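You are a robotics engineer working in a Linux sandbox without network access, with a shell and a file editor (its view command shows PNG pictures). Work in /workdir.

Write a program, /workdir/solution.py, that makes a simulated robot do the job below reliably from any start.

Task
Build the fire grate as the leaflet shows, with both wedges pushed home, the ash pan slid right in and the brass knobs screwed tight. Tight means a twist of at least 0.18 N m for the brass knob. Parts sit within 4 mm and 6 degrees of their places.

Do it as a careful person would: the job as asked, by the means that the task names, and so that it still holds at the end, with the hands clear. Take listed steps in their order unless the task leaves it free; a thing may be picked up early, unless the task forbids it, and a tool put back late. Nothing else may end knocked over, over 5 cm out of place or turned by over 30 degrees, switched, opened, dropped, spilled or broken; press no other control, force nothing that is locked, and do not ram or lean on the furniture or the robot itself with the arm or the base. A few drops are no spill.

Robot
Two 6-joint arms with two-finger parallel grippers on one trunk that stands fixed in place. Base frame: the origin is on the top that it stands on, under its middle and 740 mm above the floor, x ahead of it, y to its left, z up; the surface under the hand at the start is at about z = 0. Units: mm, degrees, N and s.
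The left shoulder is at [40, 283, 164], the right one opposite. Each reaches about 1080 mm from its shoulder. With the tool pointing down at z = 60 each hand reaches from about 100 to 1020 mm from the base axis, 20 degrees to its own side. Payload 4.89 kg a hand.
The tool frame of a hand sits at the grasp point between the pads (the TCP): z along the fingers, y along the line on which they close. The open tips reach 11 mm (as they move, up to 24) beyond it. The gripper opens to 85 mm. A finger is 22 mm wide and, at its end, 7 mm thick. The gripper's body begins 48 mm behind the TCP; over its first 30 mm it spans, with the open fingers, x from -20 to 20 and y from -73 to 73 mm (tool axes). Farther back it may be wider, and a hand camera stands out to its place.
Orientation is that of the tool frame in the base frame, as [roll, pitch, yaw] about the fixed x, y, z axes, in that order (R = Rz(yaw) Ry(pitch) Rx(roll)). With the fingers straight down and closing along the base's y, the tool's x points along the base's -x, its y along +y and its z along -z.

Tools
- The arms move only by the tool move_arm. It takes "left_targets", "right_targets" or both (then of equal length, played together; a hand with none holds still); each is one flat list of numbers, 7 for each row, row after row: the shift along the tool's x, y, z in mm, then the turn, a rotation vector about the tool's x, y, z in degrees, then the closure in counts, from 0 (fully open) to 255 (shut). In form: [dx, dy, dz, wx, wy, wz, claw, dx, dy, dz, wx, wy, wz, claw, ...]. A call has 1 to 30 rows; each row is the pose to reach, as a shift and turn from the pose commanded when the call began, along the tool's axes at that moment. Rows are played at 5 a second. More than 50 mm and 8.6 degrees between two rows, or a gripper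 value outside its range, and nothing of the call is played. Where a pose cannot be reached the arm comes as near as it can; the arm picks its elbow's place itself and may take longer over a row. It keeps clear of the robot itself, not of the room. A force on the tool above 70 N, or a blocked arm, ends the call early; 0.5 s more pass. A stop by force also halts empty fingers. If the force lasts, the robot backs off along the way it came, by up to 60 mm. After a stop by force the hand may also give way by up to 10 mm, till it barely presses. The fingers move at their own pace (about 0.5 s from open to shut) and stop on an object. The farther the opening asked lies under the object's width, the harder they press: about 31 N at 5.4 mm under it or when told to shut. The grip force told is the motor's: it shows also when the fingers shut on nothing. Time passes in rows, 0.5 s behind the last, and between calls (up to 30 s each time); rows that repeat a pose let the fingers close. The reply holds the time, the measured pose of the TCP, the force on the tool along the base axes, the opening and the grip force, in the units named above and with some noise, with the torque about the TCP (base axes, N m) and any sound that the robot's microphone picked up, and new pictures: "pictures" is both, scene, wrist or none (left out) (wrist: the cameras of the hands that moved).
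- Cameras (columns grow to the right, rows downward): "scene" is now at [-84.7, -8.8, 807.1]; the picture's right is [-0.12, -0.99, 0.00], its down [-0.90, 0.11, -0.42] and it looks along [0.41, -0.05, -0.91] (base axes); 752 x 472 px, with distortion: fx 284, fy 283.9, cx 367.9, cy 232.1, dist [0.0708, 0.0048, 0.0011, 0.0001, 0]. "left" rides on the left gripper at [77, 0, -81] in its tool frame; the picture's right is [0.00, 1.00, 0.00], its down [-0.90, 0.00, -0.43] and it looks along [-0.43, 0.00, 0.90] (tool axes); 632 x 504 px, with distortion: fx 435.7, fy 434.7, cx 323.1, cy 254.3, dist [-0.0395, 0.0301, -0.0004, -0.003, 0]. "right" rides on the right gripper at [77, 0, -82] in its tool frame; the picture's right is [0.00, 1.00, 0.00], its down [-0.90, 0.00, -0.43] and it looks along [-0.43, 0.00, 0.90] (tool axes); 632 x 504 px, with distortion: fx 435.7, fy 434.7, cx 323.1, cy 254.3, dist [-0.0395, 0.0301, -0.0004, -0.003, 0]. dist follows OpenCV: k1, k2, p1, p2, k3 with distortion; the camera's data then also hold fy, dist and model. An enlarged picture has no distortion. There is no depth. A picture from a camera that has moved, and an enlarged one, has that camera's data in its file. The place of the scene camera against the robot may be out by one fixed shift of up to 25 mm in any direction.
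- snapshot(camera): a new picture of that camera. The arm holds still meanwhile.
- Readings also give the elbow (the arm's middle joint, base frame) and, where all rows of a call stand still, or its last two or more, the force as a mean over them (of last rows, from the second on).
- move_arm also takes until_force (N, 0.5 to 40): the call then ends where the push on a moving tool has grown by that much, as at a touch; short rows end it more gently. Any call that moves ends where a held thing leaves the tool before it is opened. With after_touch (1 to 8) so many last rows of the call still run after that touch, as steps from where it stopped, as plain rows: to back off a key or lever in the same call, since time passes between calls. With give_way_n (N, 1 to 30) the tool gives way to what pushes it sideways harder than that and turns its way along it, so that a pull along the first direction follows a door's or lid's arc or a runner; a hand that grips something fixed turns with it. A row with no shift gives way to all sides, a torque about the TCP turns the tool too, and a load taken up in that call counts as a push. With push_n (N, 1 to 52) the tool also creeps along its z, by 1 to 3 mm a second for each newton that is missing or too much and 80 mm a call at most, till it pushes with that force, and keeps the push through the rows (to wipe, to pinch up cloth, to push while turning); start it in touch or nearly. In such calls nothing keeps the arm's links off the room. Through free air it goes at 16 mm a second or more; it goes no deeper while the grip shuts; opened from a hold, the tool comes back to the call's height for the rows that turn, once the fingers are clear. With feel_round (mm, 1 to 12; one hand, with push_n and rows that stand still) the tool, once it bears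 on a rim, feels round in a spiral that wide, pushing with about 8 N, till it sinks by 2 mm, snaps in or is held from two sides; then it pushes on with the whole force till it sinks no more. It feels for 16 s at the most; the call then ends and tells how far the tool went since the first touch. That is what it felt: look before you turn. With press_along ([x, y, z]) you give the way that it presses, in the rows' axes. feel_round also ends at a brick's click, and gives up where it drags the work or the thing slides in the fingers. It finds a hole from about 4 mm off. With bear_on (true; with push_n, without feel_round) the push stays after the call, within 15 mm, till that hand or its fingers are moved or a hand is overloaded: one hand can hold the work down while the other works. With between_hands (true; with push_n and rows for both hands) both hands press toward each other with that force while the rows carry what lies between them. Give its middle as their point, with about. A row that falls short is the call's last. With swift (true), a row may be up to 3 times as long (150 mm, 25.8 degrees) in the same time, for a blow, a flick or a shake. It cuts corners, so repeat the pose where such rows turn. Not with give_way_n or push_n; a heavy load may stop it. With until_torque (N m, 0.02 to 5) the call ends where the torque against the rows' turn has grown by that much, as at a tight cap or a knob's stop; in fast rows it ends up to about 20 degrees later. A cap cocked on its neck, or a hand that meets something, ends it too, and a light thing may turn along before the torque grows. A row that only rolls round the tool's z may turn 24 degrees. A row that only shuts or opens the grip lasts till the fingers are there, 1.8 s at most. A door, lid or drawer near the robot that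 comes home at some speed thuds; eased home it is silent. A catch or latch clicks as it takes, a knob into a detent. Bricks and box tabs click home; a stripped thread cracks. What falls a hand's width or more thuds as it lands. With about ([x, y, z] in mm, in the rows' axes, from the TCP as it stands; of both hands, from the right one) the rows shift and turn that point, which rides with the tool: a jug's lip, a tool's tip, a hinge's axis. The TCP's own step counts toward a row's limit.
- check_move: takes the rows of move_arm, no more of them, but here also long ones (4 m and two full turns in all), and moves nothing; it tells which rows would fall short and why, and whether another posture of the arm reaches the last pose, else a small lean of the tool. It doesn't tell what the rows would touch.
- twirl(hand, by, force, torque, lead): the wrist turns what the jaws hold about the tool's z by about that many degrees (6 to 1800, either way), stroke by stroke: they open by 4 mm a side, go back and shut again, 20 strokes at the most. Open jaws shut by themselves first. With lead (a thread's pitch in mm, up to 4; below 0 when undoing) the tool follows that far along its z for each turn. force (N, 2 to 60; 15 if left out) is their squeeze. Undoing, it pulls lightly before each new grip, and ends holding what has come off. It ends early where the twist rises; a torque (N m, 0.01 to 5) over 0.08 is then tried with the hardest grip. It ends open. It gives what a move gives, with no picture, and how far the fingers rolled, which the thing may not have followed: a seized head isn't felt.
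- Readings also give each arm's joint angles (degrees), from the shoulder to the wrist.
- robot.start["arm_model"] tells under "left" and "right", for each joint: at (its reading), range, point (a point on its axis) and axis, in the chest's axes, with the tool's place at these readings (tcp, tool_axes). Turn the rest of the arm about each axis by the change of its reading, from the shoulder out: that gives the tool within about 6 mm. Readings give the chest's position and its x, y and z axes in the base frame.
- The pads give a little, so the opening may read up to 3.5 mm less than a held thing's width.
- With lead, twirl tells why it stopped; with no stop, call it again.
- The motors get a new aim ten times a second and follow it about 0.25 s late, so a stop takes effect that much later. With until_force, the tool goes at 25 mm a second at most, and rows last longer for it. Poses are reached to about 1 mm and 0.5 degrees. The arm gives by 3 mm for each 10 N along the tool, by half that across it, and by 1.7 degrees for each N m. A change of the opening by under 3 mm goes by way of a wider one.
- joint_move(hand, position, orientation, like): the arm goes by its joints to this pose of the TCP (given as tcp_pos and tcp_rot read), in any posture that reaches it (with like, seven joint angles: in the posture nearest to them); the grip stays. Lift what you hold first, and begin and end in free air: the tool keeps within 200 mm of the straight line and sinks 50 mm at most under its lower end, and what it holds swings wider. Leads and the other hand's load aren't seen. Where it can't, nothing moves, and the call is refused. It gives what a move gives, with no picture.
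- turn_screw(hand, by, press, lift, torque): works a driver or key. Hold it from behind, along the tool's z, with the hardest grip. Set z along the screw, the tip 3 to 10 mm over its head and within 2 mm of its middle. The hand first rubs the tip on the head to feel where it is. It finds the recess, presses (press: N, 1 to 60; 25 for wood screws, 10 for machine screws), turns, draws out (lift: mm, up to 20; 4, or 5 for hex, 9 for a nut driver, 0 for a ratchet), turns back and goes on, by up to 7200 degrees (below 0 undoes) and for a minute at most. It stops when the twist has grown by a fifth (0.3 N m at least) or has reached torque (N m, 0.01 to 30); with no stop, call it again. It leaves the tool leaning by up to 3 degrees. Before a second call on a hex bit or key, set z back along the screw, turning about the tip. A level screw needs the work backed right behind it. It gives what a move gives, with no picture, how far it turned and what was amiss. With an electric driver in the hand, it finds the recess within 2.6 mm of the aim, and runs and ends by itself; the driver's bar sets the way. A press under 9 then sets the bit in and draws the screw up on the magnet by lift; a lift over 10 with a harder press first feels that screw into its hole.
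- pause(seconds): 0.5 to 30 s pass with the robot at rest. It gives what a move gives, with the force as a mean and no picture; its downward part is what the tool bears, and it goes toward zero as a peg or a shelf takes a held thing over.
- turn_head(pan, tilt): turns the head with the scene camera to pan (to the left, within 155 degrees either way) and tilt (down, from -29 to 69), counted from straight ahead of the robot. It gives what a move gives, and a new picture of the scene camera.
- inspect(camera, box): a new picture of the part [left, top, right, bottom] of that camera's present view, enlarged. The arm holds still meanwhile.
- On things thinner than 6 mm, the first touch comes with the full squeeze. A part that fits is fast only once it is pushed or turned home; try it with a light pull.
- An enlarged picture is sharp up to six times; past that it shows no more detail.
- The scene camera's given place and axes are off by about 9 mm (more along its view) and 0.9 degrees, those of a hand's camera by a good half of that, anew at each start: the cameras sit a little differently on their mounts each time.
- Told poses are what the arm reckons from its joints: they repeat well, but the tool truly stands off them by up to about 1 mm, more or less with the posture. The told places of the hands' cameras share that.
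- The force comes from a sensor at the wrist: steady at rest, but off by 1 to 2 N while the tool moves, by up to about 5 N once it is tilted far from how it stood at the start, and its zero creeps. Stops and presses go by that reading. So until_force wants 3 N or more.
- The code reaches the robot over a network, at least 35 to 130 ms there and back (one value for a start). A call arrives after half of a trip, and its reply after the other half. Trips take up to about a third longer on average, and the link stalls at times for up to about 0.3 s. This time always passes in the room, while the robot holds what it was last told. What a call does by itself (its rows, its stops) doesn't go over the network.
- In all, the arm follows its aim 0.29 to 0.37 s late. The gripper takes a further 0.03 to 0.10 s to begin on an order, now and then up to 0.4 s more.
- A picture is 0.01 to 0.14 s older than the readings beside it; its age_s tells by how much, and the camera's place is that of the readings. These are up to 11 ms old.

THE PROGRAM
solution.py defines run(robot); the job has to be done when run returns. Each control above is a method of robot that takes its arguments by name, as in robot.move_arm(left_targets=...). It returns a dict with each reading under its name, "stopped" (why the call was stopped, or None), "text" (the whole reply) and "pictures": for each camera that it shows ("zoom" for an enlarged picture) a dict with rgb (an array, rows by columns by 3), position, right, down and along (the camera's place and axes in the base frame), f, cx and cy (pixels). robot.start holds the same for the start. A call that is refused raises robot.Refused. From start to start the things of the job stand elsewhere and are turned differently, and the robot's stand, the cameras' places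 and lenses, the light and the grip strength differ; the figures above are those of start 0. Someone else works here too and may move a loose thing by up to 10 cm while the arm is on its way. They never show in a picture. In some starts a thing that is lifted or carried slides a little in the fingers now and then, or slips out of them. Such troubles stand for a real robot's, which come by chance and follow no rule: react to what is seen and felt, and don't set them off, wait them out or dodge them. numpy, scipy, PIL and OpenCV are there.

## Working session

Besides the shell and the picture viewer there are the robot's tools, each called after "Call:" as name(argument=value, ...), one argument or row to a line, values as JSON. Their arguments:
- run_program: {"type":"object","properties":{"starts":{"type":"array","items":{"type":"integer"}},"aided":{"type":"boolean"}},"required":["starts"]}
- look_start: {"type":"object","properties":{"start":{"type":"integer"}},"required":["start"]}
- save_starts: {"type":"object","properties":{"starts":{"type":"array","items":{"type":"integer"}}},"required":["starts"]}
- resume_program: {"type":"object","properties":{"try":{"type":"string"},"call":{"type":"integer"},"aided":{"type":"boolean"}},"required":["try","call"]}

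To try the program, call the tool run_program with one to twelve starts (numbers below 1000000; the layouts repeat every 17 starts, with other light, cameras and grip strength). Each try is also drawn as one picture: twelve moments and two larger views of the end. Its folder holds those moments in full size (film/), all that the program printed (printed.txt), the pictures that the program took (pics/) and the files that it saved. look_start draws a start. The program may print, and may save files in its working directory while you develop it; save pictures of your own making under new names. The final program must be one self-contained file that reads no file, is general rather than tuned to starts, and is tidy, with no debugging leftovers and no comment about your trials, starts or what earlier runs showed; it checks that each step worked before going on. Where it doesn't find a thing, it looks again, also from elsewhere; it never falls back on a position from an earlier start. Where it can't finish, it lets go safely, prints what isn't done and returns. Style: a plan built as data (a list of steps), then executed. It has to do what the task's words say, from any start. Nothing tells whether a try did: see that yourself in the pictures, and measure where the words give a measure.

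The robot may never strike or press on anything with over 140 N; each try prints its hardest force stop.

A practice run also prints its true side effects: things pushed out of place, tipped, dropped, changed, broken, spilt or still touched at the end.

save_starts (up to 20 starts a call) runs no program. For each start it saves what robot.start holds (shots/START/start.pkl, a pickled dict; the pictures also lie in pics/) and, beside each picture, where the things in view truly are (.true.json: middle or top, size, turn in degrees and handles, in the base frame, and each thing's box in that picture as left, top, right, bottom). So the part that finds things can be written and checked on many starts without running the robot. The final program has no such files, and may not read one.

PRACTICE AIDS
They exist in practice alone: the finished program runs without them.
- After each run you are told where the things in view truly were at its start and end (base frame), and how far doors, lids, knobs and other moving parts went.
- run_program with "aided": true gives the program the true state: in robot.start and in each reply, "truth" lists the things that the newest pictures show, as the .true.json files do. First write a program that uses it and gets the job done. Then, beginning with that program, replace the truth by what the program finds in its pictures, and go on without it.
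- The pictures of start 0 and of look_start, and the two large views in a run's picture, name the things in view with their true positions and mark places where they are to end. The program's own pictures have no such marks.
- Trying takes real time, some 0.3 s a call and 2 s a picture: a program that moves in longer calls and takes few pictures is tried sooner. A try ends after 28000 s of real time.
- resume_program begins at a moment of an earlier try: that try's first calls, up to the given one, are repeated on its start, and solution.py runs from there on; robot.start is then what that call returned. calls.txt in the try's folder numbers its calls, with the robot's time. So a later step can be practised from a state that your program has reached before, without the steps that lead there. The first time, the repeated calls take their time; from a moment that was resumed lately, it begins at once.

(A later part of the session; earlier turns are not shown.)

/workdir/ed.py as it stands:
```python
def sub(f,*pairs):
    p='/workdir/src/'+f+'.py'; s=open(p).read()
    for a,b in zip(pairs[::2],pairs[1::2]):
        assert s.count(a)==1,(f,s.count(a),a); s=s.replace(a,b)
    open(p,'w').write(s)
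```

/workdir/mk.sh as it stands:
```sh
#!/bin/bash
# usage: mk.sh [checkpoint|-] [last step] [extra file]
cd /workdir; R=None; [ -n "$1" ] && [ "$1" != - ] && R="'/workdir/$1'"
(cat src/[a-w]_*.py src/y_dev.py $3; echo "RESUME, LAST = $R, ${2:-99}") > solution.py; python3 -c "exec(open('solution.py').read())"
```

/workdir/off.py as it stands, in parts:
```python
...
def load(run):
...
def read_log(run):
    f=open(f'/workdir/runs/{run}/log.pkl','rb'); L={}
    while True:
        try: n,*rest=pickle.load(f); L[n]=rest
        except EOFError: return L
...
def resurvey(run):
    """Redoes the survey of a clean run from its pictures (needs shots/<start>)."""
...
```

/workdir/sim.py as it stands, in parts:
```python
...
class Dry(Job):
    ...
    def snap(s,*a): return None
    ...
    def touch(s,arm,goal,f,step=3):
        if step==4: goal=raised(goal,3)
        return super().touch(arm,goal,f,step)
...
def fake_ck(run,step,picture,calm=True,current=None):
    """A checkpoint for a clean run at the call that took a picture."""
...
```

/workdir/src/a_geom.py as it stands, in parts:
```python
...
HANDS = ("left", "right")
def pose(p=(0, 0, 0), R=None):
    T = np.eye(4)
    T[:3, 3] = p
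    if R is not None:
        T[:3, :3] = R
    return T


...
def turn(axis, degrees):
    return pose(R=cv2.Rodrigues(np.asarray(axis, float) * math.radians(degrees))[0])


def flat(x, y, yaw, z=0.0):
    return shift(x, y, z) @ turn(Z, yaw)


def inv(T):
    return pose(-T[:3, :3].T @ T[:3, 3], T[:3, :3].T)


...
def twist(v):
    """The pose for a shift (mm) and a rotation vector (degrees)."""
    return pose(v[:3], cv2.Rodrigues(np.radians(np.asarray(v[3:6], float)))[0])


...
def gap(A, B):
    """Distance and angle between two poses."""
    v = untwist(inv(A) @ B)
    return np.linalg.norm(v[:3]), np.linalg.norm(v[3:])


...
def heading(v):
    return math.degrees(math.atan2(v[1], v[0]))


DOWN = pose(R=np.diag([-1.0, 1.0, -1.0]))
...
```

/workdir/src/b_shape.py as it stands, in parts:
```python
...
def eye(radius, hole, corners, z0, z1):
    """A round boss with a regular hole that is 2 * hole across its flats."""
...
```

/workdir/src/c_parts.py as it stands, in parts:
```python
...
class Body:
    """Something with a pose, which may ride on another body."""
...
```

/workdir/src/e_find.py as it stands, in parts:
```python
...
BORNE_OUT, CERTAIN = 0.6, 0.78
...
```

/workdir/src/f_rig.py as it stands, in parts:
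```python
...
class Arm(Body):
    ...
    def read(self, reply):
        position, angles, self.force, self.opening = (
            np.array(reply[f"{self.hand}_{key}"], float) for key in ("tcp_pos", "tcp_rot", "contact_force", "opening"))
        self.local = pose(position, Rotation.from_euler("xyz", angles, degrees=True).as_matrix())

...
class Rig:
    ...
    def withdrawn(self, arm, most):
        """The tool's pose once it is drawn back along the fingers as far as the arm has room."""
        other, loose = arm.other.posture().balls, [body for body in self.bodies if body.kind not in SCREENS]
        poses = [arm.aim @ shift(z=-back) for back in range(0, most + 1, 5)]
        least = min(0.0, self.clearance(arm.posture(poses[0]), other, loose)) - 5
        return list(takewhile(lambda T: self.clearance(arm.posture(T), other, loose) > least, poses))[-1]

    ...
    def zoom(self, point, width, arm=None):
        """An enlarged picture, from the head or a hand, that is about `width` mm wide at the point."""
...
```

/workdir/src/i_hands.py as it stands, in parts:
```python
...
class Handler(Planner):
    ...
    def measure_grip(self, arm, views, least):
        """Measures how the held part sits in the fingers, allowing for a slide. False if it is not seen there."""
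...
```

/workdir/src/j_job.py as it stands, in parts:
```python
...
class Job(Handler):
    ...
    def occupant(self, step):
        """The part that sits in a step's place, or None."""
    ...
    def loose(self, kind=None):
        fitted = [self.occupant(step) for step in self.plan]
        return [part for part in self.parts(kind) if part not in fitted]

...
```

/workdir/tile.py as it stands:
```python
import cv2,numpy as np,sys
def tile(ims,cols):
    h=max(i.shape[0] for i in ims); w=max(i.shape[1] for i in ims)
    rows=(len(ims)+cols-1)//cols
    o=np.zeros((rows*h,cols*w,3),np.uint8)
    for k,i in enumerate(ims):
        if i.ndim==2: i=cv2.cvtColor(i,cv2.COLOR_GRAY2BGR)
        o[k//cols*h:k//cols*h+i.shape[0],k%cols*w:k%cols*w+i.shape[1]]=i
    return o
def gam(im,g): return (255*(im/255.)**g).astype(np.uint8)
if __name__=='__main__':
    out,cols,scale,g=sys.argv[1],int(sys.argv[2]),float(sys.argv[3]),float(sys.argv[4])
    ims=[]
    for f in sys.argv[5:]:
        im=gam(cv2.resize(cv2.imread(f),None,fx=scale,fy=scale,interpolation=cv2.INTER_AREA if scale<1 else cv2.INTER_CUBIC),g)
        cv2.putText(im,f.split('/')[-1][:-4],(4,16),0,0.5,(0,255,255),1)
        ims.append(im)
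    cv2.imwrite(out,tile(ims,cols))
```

View /workdir/v/a.png

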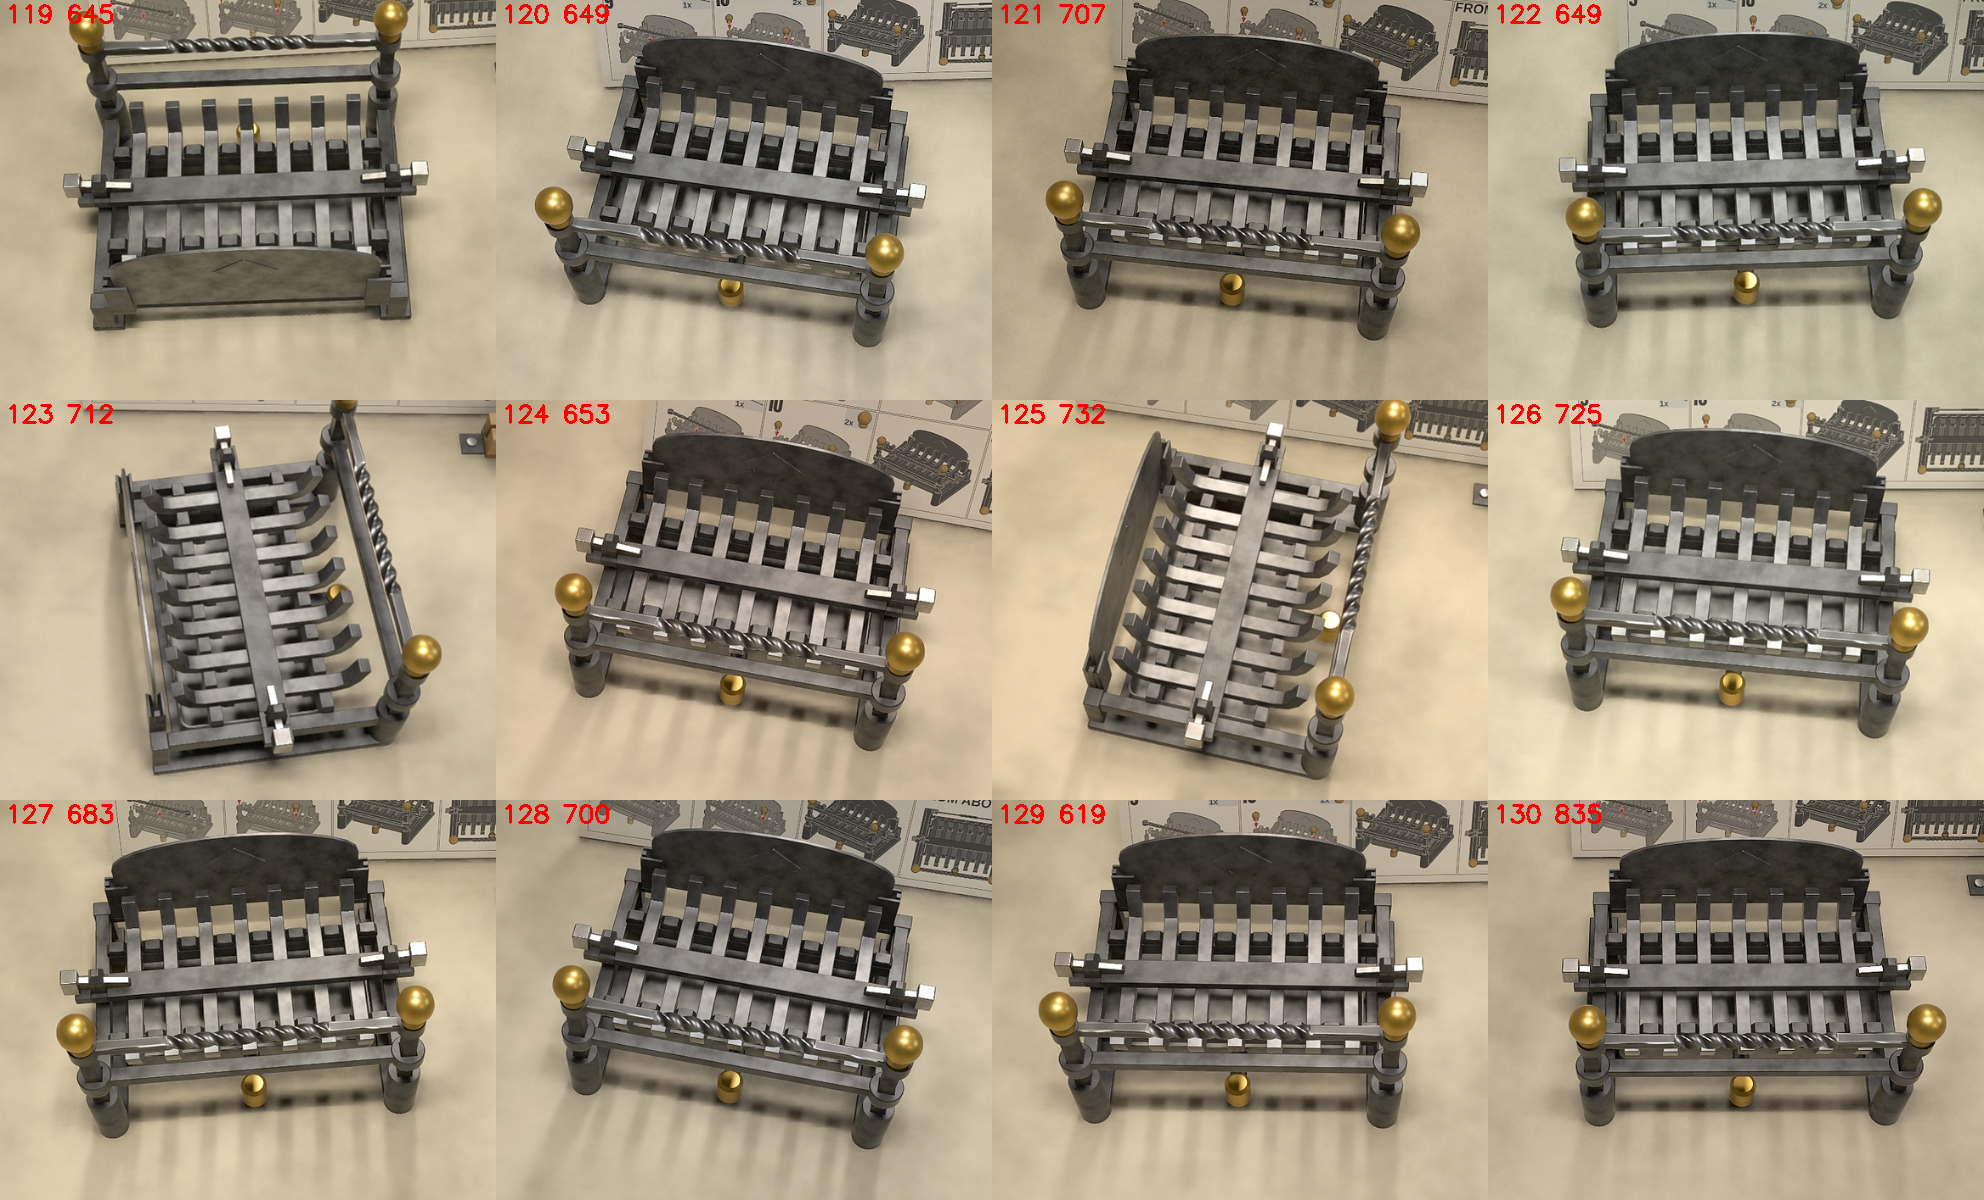

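```bash
cd /workdir; awk '{print $1,$2,$4}' runs/030_start130/calls.txt | sed -n '400,520p' | awk '{printf "%s:%s:%s ", $1,$2,substr($3,1,4)}'; echo; python3 - <<'E'
import glob,json,os
F=sorted(glob.glob('runs/030_start130/pics/*.json'),key=lambda f:int(os.path.basename(f).split('_')[0]))
for f in F:
    n=int(os.path.basename(f).split('_')[0])
    if 405<n<500: d=json.load(open(f)); print(os.path.basename(f)[:-5],[round(x) for x in d['position']],end='; ')
E
```

```text
400:804.4:snap 401:806.1:move 402:808.6:move 403:809.8:move 404:813.4:move 405:813.5:snap 406:813.5:insp 407:818.9:move 408:823.5:move 409:823.5:snap 410:823.6:insp 411:823.7:insp 412:826.1:move 413:829.0:move 414:831.2:move 415:832.3:move 416:834.0:move 417:835.6:move 418:837.9:move 419:839.2:move 420:841.0:move 421:842.9:move 422:843.0:snap 423:843.1:insp 424:843.2:insp 425:848.0:move 426:850.0:move 427:853.5:move 428:856.8:move 429:861.3:move 430:865.2:move 431:871.7:move 432:874.1:move 433:875.8:move 434:875.9:snap 435:875.9:insp 436:876.0:insp 437:880.8:move 438:884.3:move 439:887.6:move 440:891.3:move 441:891.3:snap 442:893.0:move 443:895.5:move 444:896.8:move 445:900.3:move 446:905.0:move 447:906.1:move 448:911.4:move 449:912.4:move 450:914.1:move 451:916.0:move 452:917.5:move 453:921.2:move 454:921.3:insp 455:926.0:move 456:926.1:snap 457:929.7:move 458:933.0:move 459:933.0:snap 460:936.4:move 461:939.7:move 462:939.8:snap 463:944.7:move 464:948.2:move 465:948.3:snap 466:952.8:move 467:952.9:snap 468:957.8:move 469:957.9:insp 470:962.4:move 471:962.4:snap 472:966.2:move 473:966.3:insp 474:970.2:move 475:973.0:move 476:973.1:snap 477:977.6:move 478:977.7:snap 479:982.2:move 480:982.3:snap 481:986.0:move 482:991.2:move 483:991.3:snap 484:996.4:move 485:996.4:snap 486:1000.4:move 487:1000.5:insp 488:1012.1:move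 489:1015.0:move 490:1015.1:snap 491:1016.8:move 492:1019.3:move 493:1020.5:move 494:1024.0:move 495:1025.0:move 496:1028.2:move 497:1031.1:move 498:1032.8:move 499:1032.8:insp 500:1038.7:move 501:1038.7:snap 502:1042.7:move 503:1046.6:move 504:1046.6:snap 505:1051.2:move 506:1051.2:snap 507:1053.8:move 508:1058.2:move 509:1058.3:snap 510:1060.4:move 511:1060.5:snap 512:1064.4:move 513:1064.5:insp 514:1077.5:move 515:1077.6:snap 516:1079.3:move 517:1081.8:move 518:1083.1:move 519:1086.6:move 520:1090.4:move 
406_right [374, -125, 257]; 407_zoom [-78, 0, 812]; 408_zoom [585, -71, 256]; 416_right [375, -275, 249]; 417_zoom [-78, 0, 812]; 418_zoom [585, -50, 244]; 423_right [514, -284, 243]; 432_right [468, 28, 262]; 433_zoom [-78, 0, 812]; 434_zoom [707, 93, 310]; 441_right [467, 25, 280]; 442_zoom [-78, 0, 812]; 443_zoom [707, 93, 310]; 448_left [451, 357, 185]; 453_left [452, 356, 169]; 454_zoom [-78, 0, 812]; 458_left [77, -52, 189]; 459_zoom [-78, 0, 812]; 460_zoom [399, -298, 249]; 471_left [156, -50, 171]; 472_zoom [-78, 0, 812]; 473_zoom [399, -298, 249]; 484_left [241, -48, 206]; 485_zoom [-78, 0, 812]; 486_zoom [456, -297, 210]; 491_right [445, -331, 259]; 
```

```bash
cd /workdir; cat > seq.py <<'E'
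import sys,glob,os,cv2,numpy as np
r,lo,hi=sys.argv[1],int(sys.argv[2]),int(sys.argv[3]); num=lambda f:int(os.path.basename(f).split('_')[0])
F=[f for f in sorted(glob.glob(f'runs/{r}/pics/*.png'),key=num) if lo<=num(f)<=hi][:16]; ims=[]
for f in F:
    im=cv2.resize(cv2.imread(f),(400,300)); im=(255*(im/255.)**.7).astype(np.uint8); cv2.putText(im,os.path.basename(f)[:-4],(5,22),0,.7,(0,0,255),2); ims.append(im)
while len(ims)%4: ims.append(ims[0]*0)
cv2.imwrite('v/a.png',np.vstack([np.hstack(ims[i:i+4]) for i in range(0,len(ims),4)]))
E
python3 seq.py 030_start130 491 545
```

```text
(no output)
```

View /workdir/v/a.png

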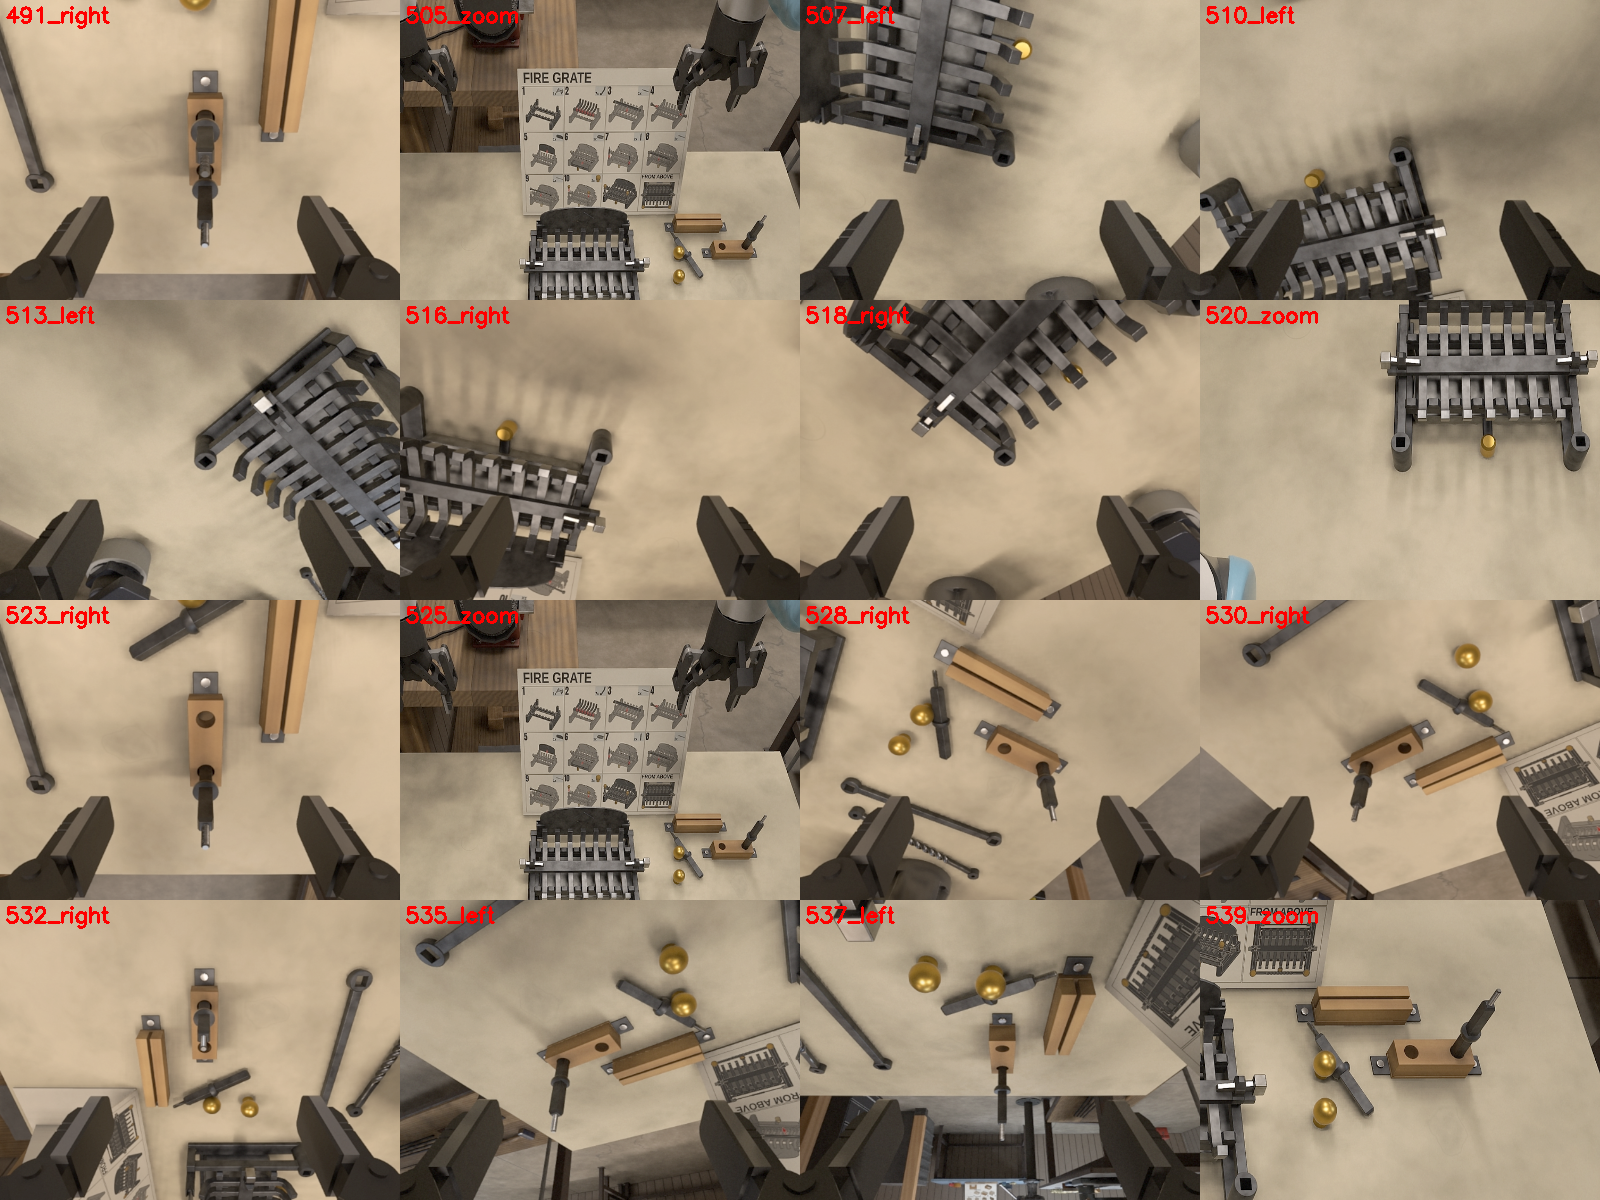

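```bash
cd /workdir; cat > solution.py <<'E'
def run(robot):
    keep = ('time', 'right_', 'stop', 'row', 'sound', 'hardest')
    def show(r): print('\n'.join(l[:260] for l in r['text'].split('\n') if not l.startswith(('left', 'chest', 'head', 'right_elbow'))), '\n')
    show(robot.start)
    show(robot.move_arm(right_targets=[0,0,0,0,0,0,255]*2))
E
cat > t87.py <<'E'
from off import *
D=[]
for run in sorted(os.listdir('runs')):
    if run[:3] in('020','021','022','028','029') and os.path.exists(f'runs/{run}/log.pkl'):
        L=read_log(run); last=None
        for n,(name,kw,r) in L.items():
            if 'left_tcp_pos' not in r: continue
            P={h:pose(r[h+'_tcp_pos'],Rotation.from_euler('xyz',r[h+'_tcp_rot'],degrees=True).as_matrix()) for h in HANDS}
            if last and name=='move_arm' and not r['stopped']:
                h=[k for k in kw if 'targets' in k][0].split('_')[0]; row=kw[h+'_targets'][-7:]
                D.append((*gap(last[h]@twist(row),P[h]),np.linalg.norm(row[:3]),run,n,h,r[h+'_tcp_pos'],r[h+'_joint angles'],r[h+'_contact_force']))
            last=P
D.sort(key=lambda d:-d[0]); print(len(D),np.percentile([d[0] for d in D],[50,90,99,99.9]))
for d in D[:10]: print(np.round(d[:3],1),*d[3:])
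E
python3 t87.py
```

```text
22002 [0.6 1.3 2.4 3.6]
[45.2  0.2 55.5] 020_start35 479 right [128.5, -309.7, 39.7] [51.9, -8.8, 0.0, 152.2, 108.3, 119.6, -39.8] [-1.6, 2.1, -3.6]
[  5.2   0.5 602.2] 021_start52 705 right [223.9, 250.4, 252.5] [66.2, 28.2, 0.0, 67.6, 93.1, 93.2, 125.9] [-1.0, -1.1, -0.2]
[ 4.5  0.6 60. ] 021_start64 576 right [425.4, -31.8, 60.3] [23.8, 14.7, 0.0, 125.7, 148.9, 72.2, -64.6] [2.4, -16.7, 2.8]
[ 4.4  0.7 59.6] 021_start51 263 right [461.3, -91.7, 62.0] [24.7, 15.9, 0.0, 117.4, 133.3, 90.7, -65.2] [4.3, -13.1, 0.3]
[ 4.3  0.8 59.9] 021_start56 492 right [274.4, -49.0, 61.4] [41.9, 5.2, 0.0, 130.9, 135.5, 90.3, -48.3] [-2.7, -16.9, 4.6]
[  4.3   0.5 519.1] 021_start59 519 left [323.5, -204.6, 246.2] [57.3, 24.6, 0.0, 74.8, 100.5, 94.4, 71.9] [-0.4, 0.5, 0.0]
[ 4.3  0.8 60. ] 021_start52 310 right [428.3, -101.5, 61.9] [25.3, 12.3, 0.0, 122.2, 134.3, 90.8, -64.4] [1.1, -15.8, 3.8]
[ 4.3  0.9 60.2] 021_start57 658 right [418.6, -22.6, 61.0] [25.2, 14.8, 0.0, 125.3, 148.8, 72.6, -63.0] [2.4, -15.5, 2.4]
[  4.2   0.5 562.4] 028_start96 447 right [443.2, -465.2, 174.7] [-27.2, -12.9, 0.0, 127.1, 113.9, 89.8, 62.9] [-0.5, 0.7, 0.3]
[  4.    0.6 400. ] 020_start37 191 left [421.4, -26.7, 103.7] [30.6, 28.4, 0.0, 89.0, 91.5, 74.0, -150.6] [0.1, -0.9, -3.2]
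```

Call:
resume_program(
  try="030_start130",
  call=446,
)

```text
start 130: the program ran to its end; ended at 906 s after 1 calls; force stops 0; side effects: grate post is still touched; picture: runs/031_start130/film.png
truly, at the start (base frame, mm): grate frame middle [370.0, -49.0, 44.0], turned -90.0 degrees; grate bar middle [298.0, 253.0, 20.0], turned 175.0 degrees; grate bar middle [380.0, 478.0, 20.0], turned 20.0 degrees; grate bar middle [301.0, 293.0, 20.0], turned 1.0 degrees; grate bar middle [144.0, 41.0, 20.0], turned -60.0 degrees; grate bar middle [287.0, 158.0, 20.0], turned 0.0 degrees; grate bar middle [228.0, 366.0, 20.0], turned 23.0 degrees; grate bar middle [225.0, 43.0, 20.0], turned -96.0 degrees; flat keeper middle [306.0, -374.0, 4.0], turned -89.0 degrees; bright wedge middle [389.0, -219.0, 9.0], turned -156.0 degrees; front post middle [445.0, -406.0, 69.0], turned -90.0 degrees; bright wedge middle [390.0, -379.0, 9.0], turned -95.0 degrees; front post middle [445.0, -464.0, 69.0], turned -90.0 degrees; plain rail middle [260.0, -370.0, 6.0], turned -90.0 degrees; twisted rail middle [178.0, -389.0, 6.0], turned -103.0 degrees; arched fireback middle [515.0, -360.0, 54.0], turned -90.0 degrees
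truly, at the end (base frame, mm): grate frame middle [370.0, -49.0, 44.0], turned -90.0 degrees; grate bar middle [376.0, -49.0, 63.0], turned 0.0 degrees; grate bar middle [376.0, -81.0, 63.0], turned 0.0 degrees; grate bar middle [375.0, 43.0, 63.0], turned 0.0 degrees; grate bar middle [376.0, -112.0, 63.0], turned 0.0 degrees; grate bar middle [376.0, -143.0, 63.0], turned 0.0 degrees; grate bar middle [375.0, -18.0, 63.0], turned 0.0 degrees; grate bar middle [375.0, 12.0, 63.0], turned 0.0 degrees; flat keeper middle [375.0, -49.0, 62.0], turned -90.0 degrees; front post middle [275.0, 74.0, 120.0], turned -2.0 degrees; bright wedge middle [376.0, -173.0, 75.0], turned -90.0 degrees; front post middle [445.0, -464.0, 69.0], turned -90.0 degrees; plain rail middle [260.0, -370.0, 6.0], turned -90.0 degrees; twisted rail middle [178.0, -389.0, 6.0], turned -103.0 degrees; arched fireback middle [468.0, -50.0, 86.0], turned -90.0 degrees; ash pan middle [364.0, -50.0, 14.0], turned -90.0 degrees
time: 905.0
right_tcp_pos: [276.4, 73.9, 187.5]
right_tcp_rot: [179.7, 0.2, -179.5]
right_contact_force: [0.5, -1.9, 27.7]
right_wrist_torque: [-0.18, 0.05, 0.04]
right_opening: 5.7
right_finger_force: 24.7
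right_joint angles: [51.9, 8.3, 0.0, 105.1, 113.7, 89.9, 51.5]
right joints allow a turn about the tool's z of: [120.0, -220.0] 

time: 906.0
right_tcp_pos: [276.3, 73.8, 187.4]
right_tcp_rot: [179.6, 0.2, -179.6]
right_contact_force: [0.7, -2.1, 27.5]
right_mean force: [0.59, -2.14, 27.63]
right_wrist_torque: [-0.08, 0.08, 0.02]
right_opening: 5.7
right_finger_force: 24.6
right_joint angles: [51.9, 8.2, 0.0, 105.2, 113.8, 89.9, 51.5]
right joints allow a turn about the tool's z of: [120.0, -220.0]
```

```bash
cd /workdir; python3 - <<'E'
from ed import sub
sub('i_hands','''            places = [self.taken_from] *''','''            self.touch(arm, self.withdrawn(arm, 40), 12, step=5)
            self.glance_at_load(arm)
            places = [self.taken_from] *''','''            self.measure_grip(arm, [self.snap(arm), self.zoom(part.middle, 450)], BORNE_OUT)
''','''            self.glance_at_load(arm)
''','''    def check_grip(self, arm, views):''','''    def glance_at_load(self, arm):
        self.measure_grip(arm, [self.snap(arm), self.zoom(arm.held.middle, 450)], BORNE_OUT)

    def check_grip(self, arm, views):''')
E
grep -n "def fake_ck" -A22 sim.py; grep -n "def upto" -A10 sim.py; grep -l fake_ck t*.py
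```

```text
59:def fake_ck(run,step,picture,calm=True,current=None):
60-    """A checkpoint for a clean run at the call that took a picture."""
61-    import shutil
62-    ns=sorted(int(os.path.basename(f).split('_')[0]) for f in glob.glob(f'/workdir/runs/{run}/pics/*.png'))[3:]
63-    calls=[l.split() for l in open(f'/workdir/runs/{run}/calls.txt') if l.split()[-1] in ('snapshot','inspect')]; call=calls[ns.index(picture)]
64-    j=upto(run,step); j.robot.n=int(call[0]); j.robot.last={}
65-    if current is not None: j.current=Body('knob',pose(current))
66-    if step>13 or run=='024_start77':
67-        pass
68-    d=os.getcwd(); os.chdir('/tmp'); j.checkpoint(PLAN[step],True); os.chdir(d)
69-    c=pickle.load(open('/tmp/ck%02d.pkl'%step,'rb')); c.update(last=None,time=float(call[1]),calm=calm,arms=[(m,None,85) for m,_,_ in c['arms']])
70-    pickle.dump(c,open(f'/workdir/runs/{run}/ckx{picture}.pkl','wb')); shutil.copy(f'/workdir/shots/{run.split("start")[1]}/start.pkl',f'/workdir/runs/{run}/'); print(run,picture,'call',call); return c
44:def upto(run,n):
45-    """A dry job with the first n steps done by magic."""
46-    job=job_at(run,0,Dry); job.moves=[]
47-    for st in PLAN[:n]:
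48-        if not job.occupant(st): job.loose(st.kind)[0].put(job.frame.T@st.goal,job.frame)
49-        job.done[st.name]=job.occupant(st)
50-    return job
51-def spy(job):
52-    def travel(arm,goal,later=()):
53-        try: Job.travel(job,arm,goal,later)
54-        except Trouble:
```

Call:
save_starts(
  starts=[130],
)

```text
shots/130: start.pkl, pics/000_scene.true.json, pics/000_right.true.json, pics/000_left.true.json
```

```bash
cd /workdir; cat > t88.py <<'E'
from sim import *
run='030_start130'
resurvey(run)
c=fake_ck(run,15,491,calm=False,current=(276,74,120))
B=c['bodies']; i=min((k for k,b in enumerate(B) if b[0]=='post'),key=lambda k:abs((B[B[k][2]][1]@B[k][1])[1,3]+406))
T=B[B[i][2]][1]@B[i][1]; tool=pose(T[:3,3]+(0,0,98.6))@turn(Z,-90)@DOWN; print(tool)
hold=flat(0,0,90*round(heading((inv(T)@tool@inv(DOWN))[:3,0])/90),98.6)@DOWN
B[i]=('post',inv(hold),len(B)+1); c['taken_from']=T; c['arms'][1]=(c['arms'][1][0],None,0); c['n']=446
pickle.dump(c,open(f'runs/{run}/ckx491.pkl','wb'))
E
python3 t88.py | tail -7; ./mk.sh runs/030_start130/ckx491.pkl 16
```

```text
   find keeper [(0.95, 0.87)] not 0
   find plain rail [(0.99, 0.86)] not 0
   find twisted rail [(0.91, 0.89)] not 0
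   find bar [(0.94, 0.93), (0.94, 0.91), (0.97, 0.89), (0.97, 0.88), (0.97, 0.81), (0.84, 0.78), (0.83, 0.75)] not 0
   find knob [(0.97, 0.88), (0.94, 0.85)] not 0
   find wedge [(0.9, 0.84), (0.96, 0.83)] not 0
CK 00 bar 1 call 0 t 0.0 cpu 24Traceback (most recent call last):
  File "/workdir/t88.py", line 4, in <module>
    c=fake_ck(run,15,491,calm=False,current=(276,74,120))
  File "/workdir/sim.py", line 64, in fake_ck
    j=upto(run,step); j.robot.n=int(call[0]); j.robot.last={}
  File "/workdir/sim.py", line 48, in upto
    if not job.occupant(st): job.loose(st.kind)[0].put(job.frame.T@st.goal,job.frame)
                             ~~~~~~~~~~~~~~~~~~^^^
IndexError: list index out of range
```

Call:
resume_program(
  try="030_start130",
  call=446,
)

```text
start 130: the program ran to its end; ended at 905 s after 0 calls; force stops 0; side effects: grate post is still touched; picture: runs/033_start130/film.png
truly, at the start (base frame, mm): grate frame middle [370.0, -49.0, 44.0], turned -90.0 degrees; grate bar middle [298.0, 253.0, 20.0], turned 175.0 degrees; grate bar middle [380.0, 478.0, 20.0], turned 20.0 degrees; grate bar middle [301.0, 293.0, 20.0], turned 1.0 degrees; grate bar middle [144.0, 41.0, 20.0], turned -60.0 degrees; grate bar middle [287.0, 158.0, 20.0], turned 0.0 degrees; grate bar middle [228.0, 366.0, 20.0], turned 23.0 degrees; grate bar middle [225.0, 43.0, 20.0], turned -96.0 degrees; flat keeper middle [306.0, -374.0, 4.0], turned -89.0 degrees; bright wedge middle [389.0, -219.0, 9.0], turned -156.0 degrees; front post middle [445.0, -406.0, 69.0], turned -90.0 degrees; bright wedge middle [390.0, -379.0, 9.0], turned -95.0 degrees; front post middle [445.0, -464.0, 69.0], turned -90.0 degrees; plain rail middle [260.0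, -370.0, 6.0], turned -90.0 degrees; twisted rail middle [178.0, -389.0, 6.0], turned -103.0 degrees; arched fireback middle [515.0, -360.0, 54.0], turned -90.0 degrees
truly, at the end (base frame, mm): grate frame middle [370.0, -49.0, 44.0], turned -90.0 degrees; grate bar middle [376.0, -49.0, 63.0], turned 0.0 degrees; grate bar middle [376.0, -81.0, 63.0], turned 0.0 degrees; grate bar middle [375.0, 43.0, 63.0], turned 0.0 degrees; grate bar middle [376.0, -112.0, 63.0], turned 0.0 degrees; grate bar middle [376.0, -143.0, 63.0], turned 0.0 degrees; grate bar middle [375.0, -18.0, 63.0], turned 0.0 degrees; grate bar middle [375.0, 12.0, 63.0], turned 0.0 degrees; flat keeper middle [375.0, -49.0, 62.0], turned -90.0 degrees; front post middle [275.0, 74.0, 120.0], turned -2.0 degrees; bright wedge middle [376.0, -173.0, 75.0], turned -90.0 degrees; front post middle [445.0, -464.0, 69.0], turned -90.0 degrees; plain rail middle [260.0, -370.0, 6.0], turned -90.0 degrees; twisted rail middle [178.0, -389.0, 6.0], turned -103.0 degrees; arched fireback middle [468.0, -50.0, 86.0], turned -90.0 degrees; ash pan middle [364.0, -50.0, 14.0], turned -90.0 degrees
```

```bash
cd /workdir; python3 - <<'E'
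s=open('sim.py').read()
s=s.replace("        if not job.occupant(st): job.loose","        if not job.occupant(st) and not job.loose(st.kind): print('invented',st.kind); job.bodies.append(Body(st.kind,np.eye(4)))\n        if not job.occupant(st): job.loose")
open('sim.py','w').write(s)
E
python3 t88.py | cut -c1-150; sed -n '28,75p' runs/030_start130/calls.txt | awk '{printf "%s:%s:%s ", $1,$2,substr($4,1,4)}'; ./mk.sh runs/030_start130/ckx491.pkl 16
```

```text
   frame [0.32, 0.64, 0.32, 0.98]
cal 0.95
   find fireback holder [] not (0.47, 0.48)
   find post holder [(0.97, 0.6)] not (0.31, 0.55)
   find pan [(0.85, 0.64)] not 0
   find keeper [(0.95, 0.87)] not 0
   find plain rail [(0.99, 0.86)] not 0
   find twisted rail [(0.91, 0.89)] not 0
   find bar [(0.94, 0.93), (0.94, 0.91), (0.97, 0.89), (0.97, 0.88), (0.97, 0.81), (0.84, 0.78), (0.83, 0.75)] not 0
   find knob [(0.97, 0.88), (0.94, 0.85)] not 0
   find wedge [(0.9, 0.84), (0.96, 0.83)] not 0
CK 00 bar 1 call 0 t 0.0 cpu 30
invented fireback
CK 15 left post call 441 t None cpu 30
030_start130 491 call ['441', '891.3', 's', 'snapshot']
[[  -0.     1.     0.   443.9]
 [   1.     0.     0.  -406.4]
 [   0.     0.    -1.   102.6]
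 [   0.     0.     0.     1. ]]
28:51.2:insp 29:51.3:insp 30:55.5:move 31:58.6:move 32:58.6:snap 33:63.8:move 34:68.7:move 35:68.7:snap 36:71.6:move 37:71.7:snap 38:75.2:move 39:75.3:snap 40:77.0:move 41:80.1:move 42:83.1:move 43:83.2:snap 44:88.2:move 45:92.8:move 46:92.9:snap 47:95.4:move 48:95.5:snap 49:99.0:move 50:99.1:snap 51:101.2:move 52:121.0:move 53:121.1:snap 54:122.9:move 55:125.3:move 56:126.6:move 57:129.8:move 58:130.9:move 59:133.8:move 60:135.4:move 61:135.5:insp 62:141.2:move 63:141.2:snap 64:144.4:move 65:147.2:move 66:147.3:snap 67:151.0:move 68:151.1:snap 69:155.2:move 70:159.7:move 71:159.7:snap 72:164.7:move 73:164.7:snap 74:168.9:move 75:168.9:insp 
```

```bash
cd /workdir && ls && ls old && diff -r src old/src_final2 | head -100; wc -l solution.py old/solution_final2.py
```

```text
ba.py
cal.pkl
dims.py
ed.py
endpics.py
fin.sh
fitdims.py
layouts.txt
meas.py
mk.sh
mont.py
mount12.pkl
off.py
old
pics
pr.sh
probe_pts.pkl
replay.py
runs
seq.py
shots
sim.py
simall.sh
solution.py
src
start0
stress.py
stress2.py
t.py
t40.py
t41.py
t42.py
t43.py
t44.py
t45.py
t46.py
t47.py
t48.py
t49.py
t50.py
t51.py
t52.py
t53.py
t54.py
t55.py
t56.py
t57.py
t58.py
t59.py
t60.py
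t61.py
t62.py
t63.py
t64.py
t65.py
t66.py
t67.py
t68.py
t69.py
t70.py
t71.py
t72.py
t73.py
t74.py
t75.py
t76.py
t77.py
t78.py
t79.py
t80.py
t81.py
t82.py
t83.py
t84.py
t85.py
t86.py
t87.py
t88.py
t_find.py
tile.py
tr.sh
v
solution_final1.py
solution_final2.py
src_ctx3
src_ctx4
src_ctx5
src_ctx6a
src_ctx7a
src_final1
src_final2
diff -r src/i_hands.py old/src_final2/i_hands.py
77c77
<             self.glance_at_load(arm)
---
>             self.measure_grip(arm, [self.snap(arm), self.zoom(part.middle, 450)], BORNE_OUT)
98,100d97
<     def glance_at_load(self, arm):
<         self.measure_grip(arm, [self.snap(arm), self.zoom(arm.held.middle, 450)], BORNE_OUT)
< 
181,182d177
<             self.touch(arm, self.withdrawn(arm, 40), 12, step=5)
<             self.glance_at_load(arm)
  2407 solution.py
  2313 old/solution_final2.py
  4720 total
```

```bash
cd /workdir && cat src/i_hands.py
```

```text
# ---------------------------------------------------------------------------
# Taking, passing and putting down
# ---------------------------------------------------------------------------

EMPTY = 1.0
# How far a part can roll and yaw between the pads, which flat faces cannot.
WOBBLE = {"twisted rail": (25, 8), "pan": (10, 3)}
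TOPPLING = ("post", "fireback")


class Handler(Planner):
    def __init__(self, robot):
        super().__init__(robot)
        self.current = self.frame
        self.taken_from = None

    def open_wide(self, arm):
        """Takes the fingers out of the camera's way, if there is room."""
        if arm.jaws < OPEN and self.clearance(Posture(arm, arm.T, OPEN), arm.other.posture().whole) > 3:
            self.set_jaws(arm, OPEN)

    def hover(self, move):
        part, arm, grasp = move[:3]
        self.tell(move)  #DBG
        self.current, tool = part, part.T @ grasp.take
        lifted = [Posture(arm, T, grasp.width, (part.kind, inv(grasp.hold))) for T in lifting(tool, move.lift)]
        if self.room_for(arm, [Posture(arm, tool @ shift(z=-APPROACH), OPEN)]) < 5:
            self.set_jaws(arm, move.opening)
        self.travel(arm, tool @ shift(z=-APPROACH), [Posture(arm, tool, move.opening), *lifted])

    def refit_part(self, part, views):
        """Corrects the place of a part that lies still."""
        if slid_lengthwise(part, views, self.bodies):
            raise Trouble(f"the {part.kind} has been moved along its length")
        before = part.local
        share = settle(sights_of(views, [part], self.bodies), sliding(part, 3, 5))
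        if share < CERTAIN:
            part.local = before
            share = refit(views, [part], self.bodies, 8, 8)
        self.note('look', views, [part], round(share, 2), untwist(inv(before) @ part.local))  #DBG
        if share < BORNE_OUT:
            part.local = before
            if sum(s.matches()[1] for s in sights_of(views, [part], self.bodies)) > 15:
                raise Trouble(f"the {part.kind} is not where it was")

    def grip(self, move):
        part, arm, grasp = move[:3]
        tool, arm.jaws = part.T @ grasp.take, move.opening
        self.follow(arm, [tool @ shift(z=-42)], pace=0.5)
        self.touch(arm, tool, 6, step=5)
        self.say(arm, 'down', untwist(inv(tool) @ arm.T))  #DBG
        if gap(arm.T, tool)[0] > 2.5:
            raise Trouble(f"the fingers met something on their way to the {part.kind}")
        self.set_jaws(arm, 0)
        if abs(arm.opening - grasp.width) > 4 or arm.opening < EMPTY:
            raise Trouble(f"the fingers closed to {arm.opening:.1f} mm on the {part.kind}")
        x, _, z = (inv(arm.T) @ tool)[:3, 3]
        part.local, part.on, arm.held = shift(x, 0, z) @ inv(grasp.hold), arm, part

    def take(self, move):
        """Grips and lifts a part, and looks whether one that is held far from its middle has sagged."""
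        part, arm, grasp = move[:3]
        self.failed.append((arm, part.T @ grasp.take))
        self.hover(move)
        self.refit_part(part, [self.snap(arm)])
        self.grip(move)
        self.taken_from = part.T
        self.haunts.append(Body(part.kind, part.T))
        stopped = self.play(arm, stepped([arm.aim, *lifting(arm.aim, move.lift)], 6), until_force=16)["stopped"]
        if stopped:
            raise Trouble(f"the {part.kind} did not come up ({stopped})")
        self.failed.pop()
        self.say(arm, 'lifted')  #DBG
        if math.dist(part.middle[:2], arm.T[:2, 3]) > 42:
            self.glance_at_load(arm)

    def measure_grip(self, arm, views, least):
        """Measures how the held part sits in the fingers, allowing for a slide. False if it is not seen there."""
        part, fits, (roll, yaw) = arm.held, [], WOBBLE.get(arm.held.kind, (0, 0))
        before, pads = part.local, inv(part.local) @ shift(z=finger_reach(arm.opening) - 6)
        for doubt, (mm, degrees) in enumerate(((0, 0), (12, 20), (35, 100))):
            if doubt < 2 or max(fits)[0] < 0.7:
                part.local = before
                if doubt:
                    slide = Slack(part, (mm, 0, mm, roll, degrees, yaw), pads)
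                    scan(sights_of(views, [part], self.bodies), slide, 2.5 * doubt, 125 * degrees + 500 * roll)
                sights = sights_of(views, [part], self.bodies)
                adjust(sights, [Slack(part, (1, 0.5, 1, 0.5 + roll / 10, 2, 0.5 + yaw / 10), pads)])
                fits.append((support(sights) - 0.05 * doubt, doubt, part.local))
        share, _, part.local = max(fits)
        self.note('grip', views, [part, self.frame], [round(float(f[0]), 2) for f in fits], untwist(inv(pads) @ inv(before) @ part.local @ pads))  #DBG
        if share < least:
            part.local = before
        return share >= least

    def glance_at_load(self, arm):
        self.measure_grip(arm, [self.snap(arm), self.zoom(arm.held.middle, 450)], BORNE_OUT)

    def check_grip(self, arm, views):
        if arm.opening < EMPTY or not self.measure_grip(arm, views, 0.52):
            raise Trouble(f"the {arm.held.kind} is not seen in the fingers")

    def release(self, arm):
        arm.held = self.taken_from = None
        self.set_jaws(arm, float(arm.opening) + 7)
        self.follow(arm, [self.withdrawn(arm, RETREAT)], pace=0.7)
        self.open_wide(arm)

    def let_go(self, arm, on=None):
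        arm.held.put(arm.held.T, on)
        self.release(arm)

    def put_down(self, arm, places):
        """Leaves the held part in the first of these resting poses where the hand has room. False if there is none."""
        part = arm.held
        for place in places:
            tool = place @ inv(part.local)
            down, above = Posture(arm, tool, arm.opening + 6), raised(tool, 55)
            if min(self.room_for(arm, [down, arm.posture(above)]), down.gripper.lowest + 3) > 0:
                self.travel(arm, above, [arm.posture(tool)])
                self.touch(arm, raised(tool, -4), 6, step=5)
                self.let_go(arm)
                part.put(place)
                return True
        return False

    def hand_over(self, first, ways):
        """Lifts a part with one hand and takes it with the other. Returns the other hand's move."""
        part, giver, taker = first.part, first.arm, first.arm.other
        self.take(first)
        for _ in range(3):
            meeting = self.meeting(part, giver, inv(part.local), first.grasp.width, ways)
            if not meeting:
                break
            offer, move = meeting
            self.tell(move)  #DBG
            self.travel(giver, offer @ inv(part.local))
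            if not self.reach(taker, offer @ move.grasp.take @ shift(z=-2 * APPROACH)):
                break
            self.check_grip(giver, [self.snap(giver), self.snap(taker), self.zoom(part.middle, 350)])
            if max(np.divide(gap(part.T @ move.grasp.take, offer @ move.grasp.take), (15, 10))) < 1:
                self.grip(move)
                self.release(giver)
                return move
        raise Trouble(f"the {part.kind} cannot be passed to the other hand")

    def pick_up(self, parts, ways, pass_upright=True):
        """Gets one of the parts into a hand that can bring it along one of the ways. Returns the move, or None."""
        move = self.choose(parts, ways)
        if move:
            self.take(move)
            return move
        first = self.choose_giver([part for part in parts if pass_upright or part.T[2, 2] < 0.9], ways)
        return first and self.hand_over(first, ways)

    def shift_aside(self, part, shunned=()):
        """Moves a part to a free spot where it is easy to take, upright if that can be done. False if no hand can."""
        for upright, allowed in ((True, part.kind not in TOPPLING), (False, part.T[2, 2] < 0.9)):
            ways = self.free_spots(part, shunned, upright) if allowed else []
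            move = ways and self.pick_up([part], ways)
            if move:
                if not self.put_down(move.arm, [way.poses[-1] for way in (move.way, *ways)]):
                    raise Trouble(f"there is no room to put the {part.kind} down")
                self.search_around(part.middle)
                return True
        return False

    # After trouble

    def unload(self, arm):
        """Leaves the held part where it rests, or else puts it back, on a free spot or, at worst, straight down."""
        part = arm.held
        self.set_jaws(arm, 0)
        if arm.opening < EMPTY:
            arm.held = None
            self.lose(part)
            return
        if min(part.lowest, separation(part, self.frame, 9)) > 3:
            self.touch(arm, self.withdrawn(arm, 40), 12, step=5)
            self.glance_at_load(arm)
            places = [self.taken_from] * (self.taken_from is not None) + [w.poses[-1] for w in self.free_spots(part)]
            if self.put_down(arm, places):
                return
            while not self.touch(arm, raised(arm.aim, -60), 5, step=5) and arm.T[2, 3] > 0:
                pass
        self.let_go(arm)

    def free_hands(self):
        """Leaves both hands empty and parked."""
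        for arm in sorted(self.arms, key=lambda arm: arm.held is not None):
            if arm.held:
                self.unload(arm)
            if arm.T[2, 3] < 70 or self.clearance(arm.posture(), arm.other.posture().whole) < 12:
                self.set_jaws(arm, max(arm.jaws, float(arm.opening) + 7 * (arm.jaws == 0)))
                self.touch(arm, self.withdrawn(arm, 60), 12, step=5)
        for arm in sorted(self.arms, key=lambda arm: -arm.T[2, 3]):
            self.park(arm)
            self.open_wide(arm)
```

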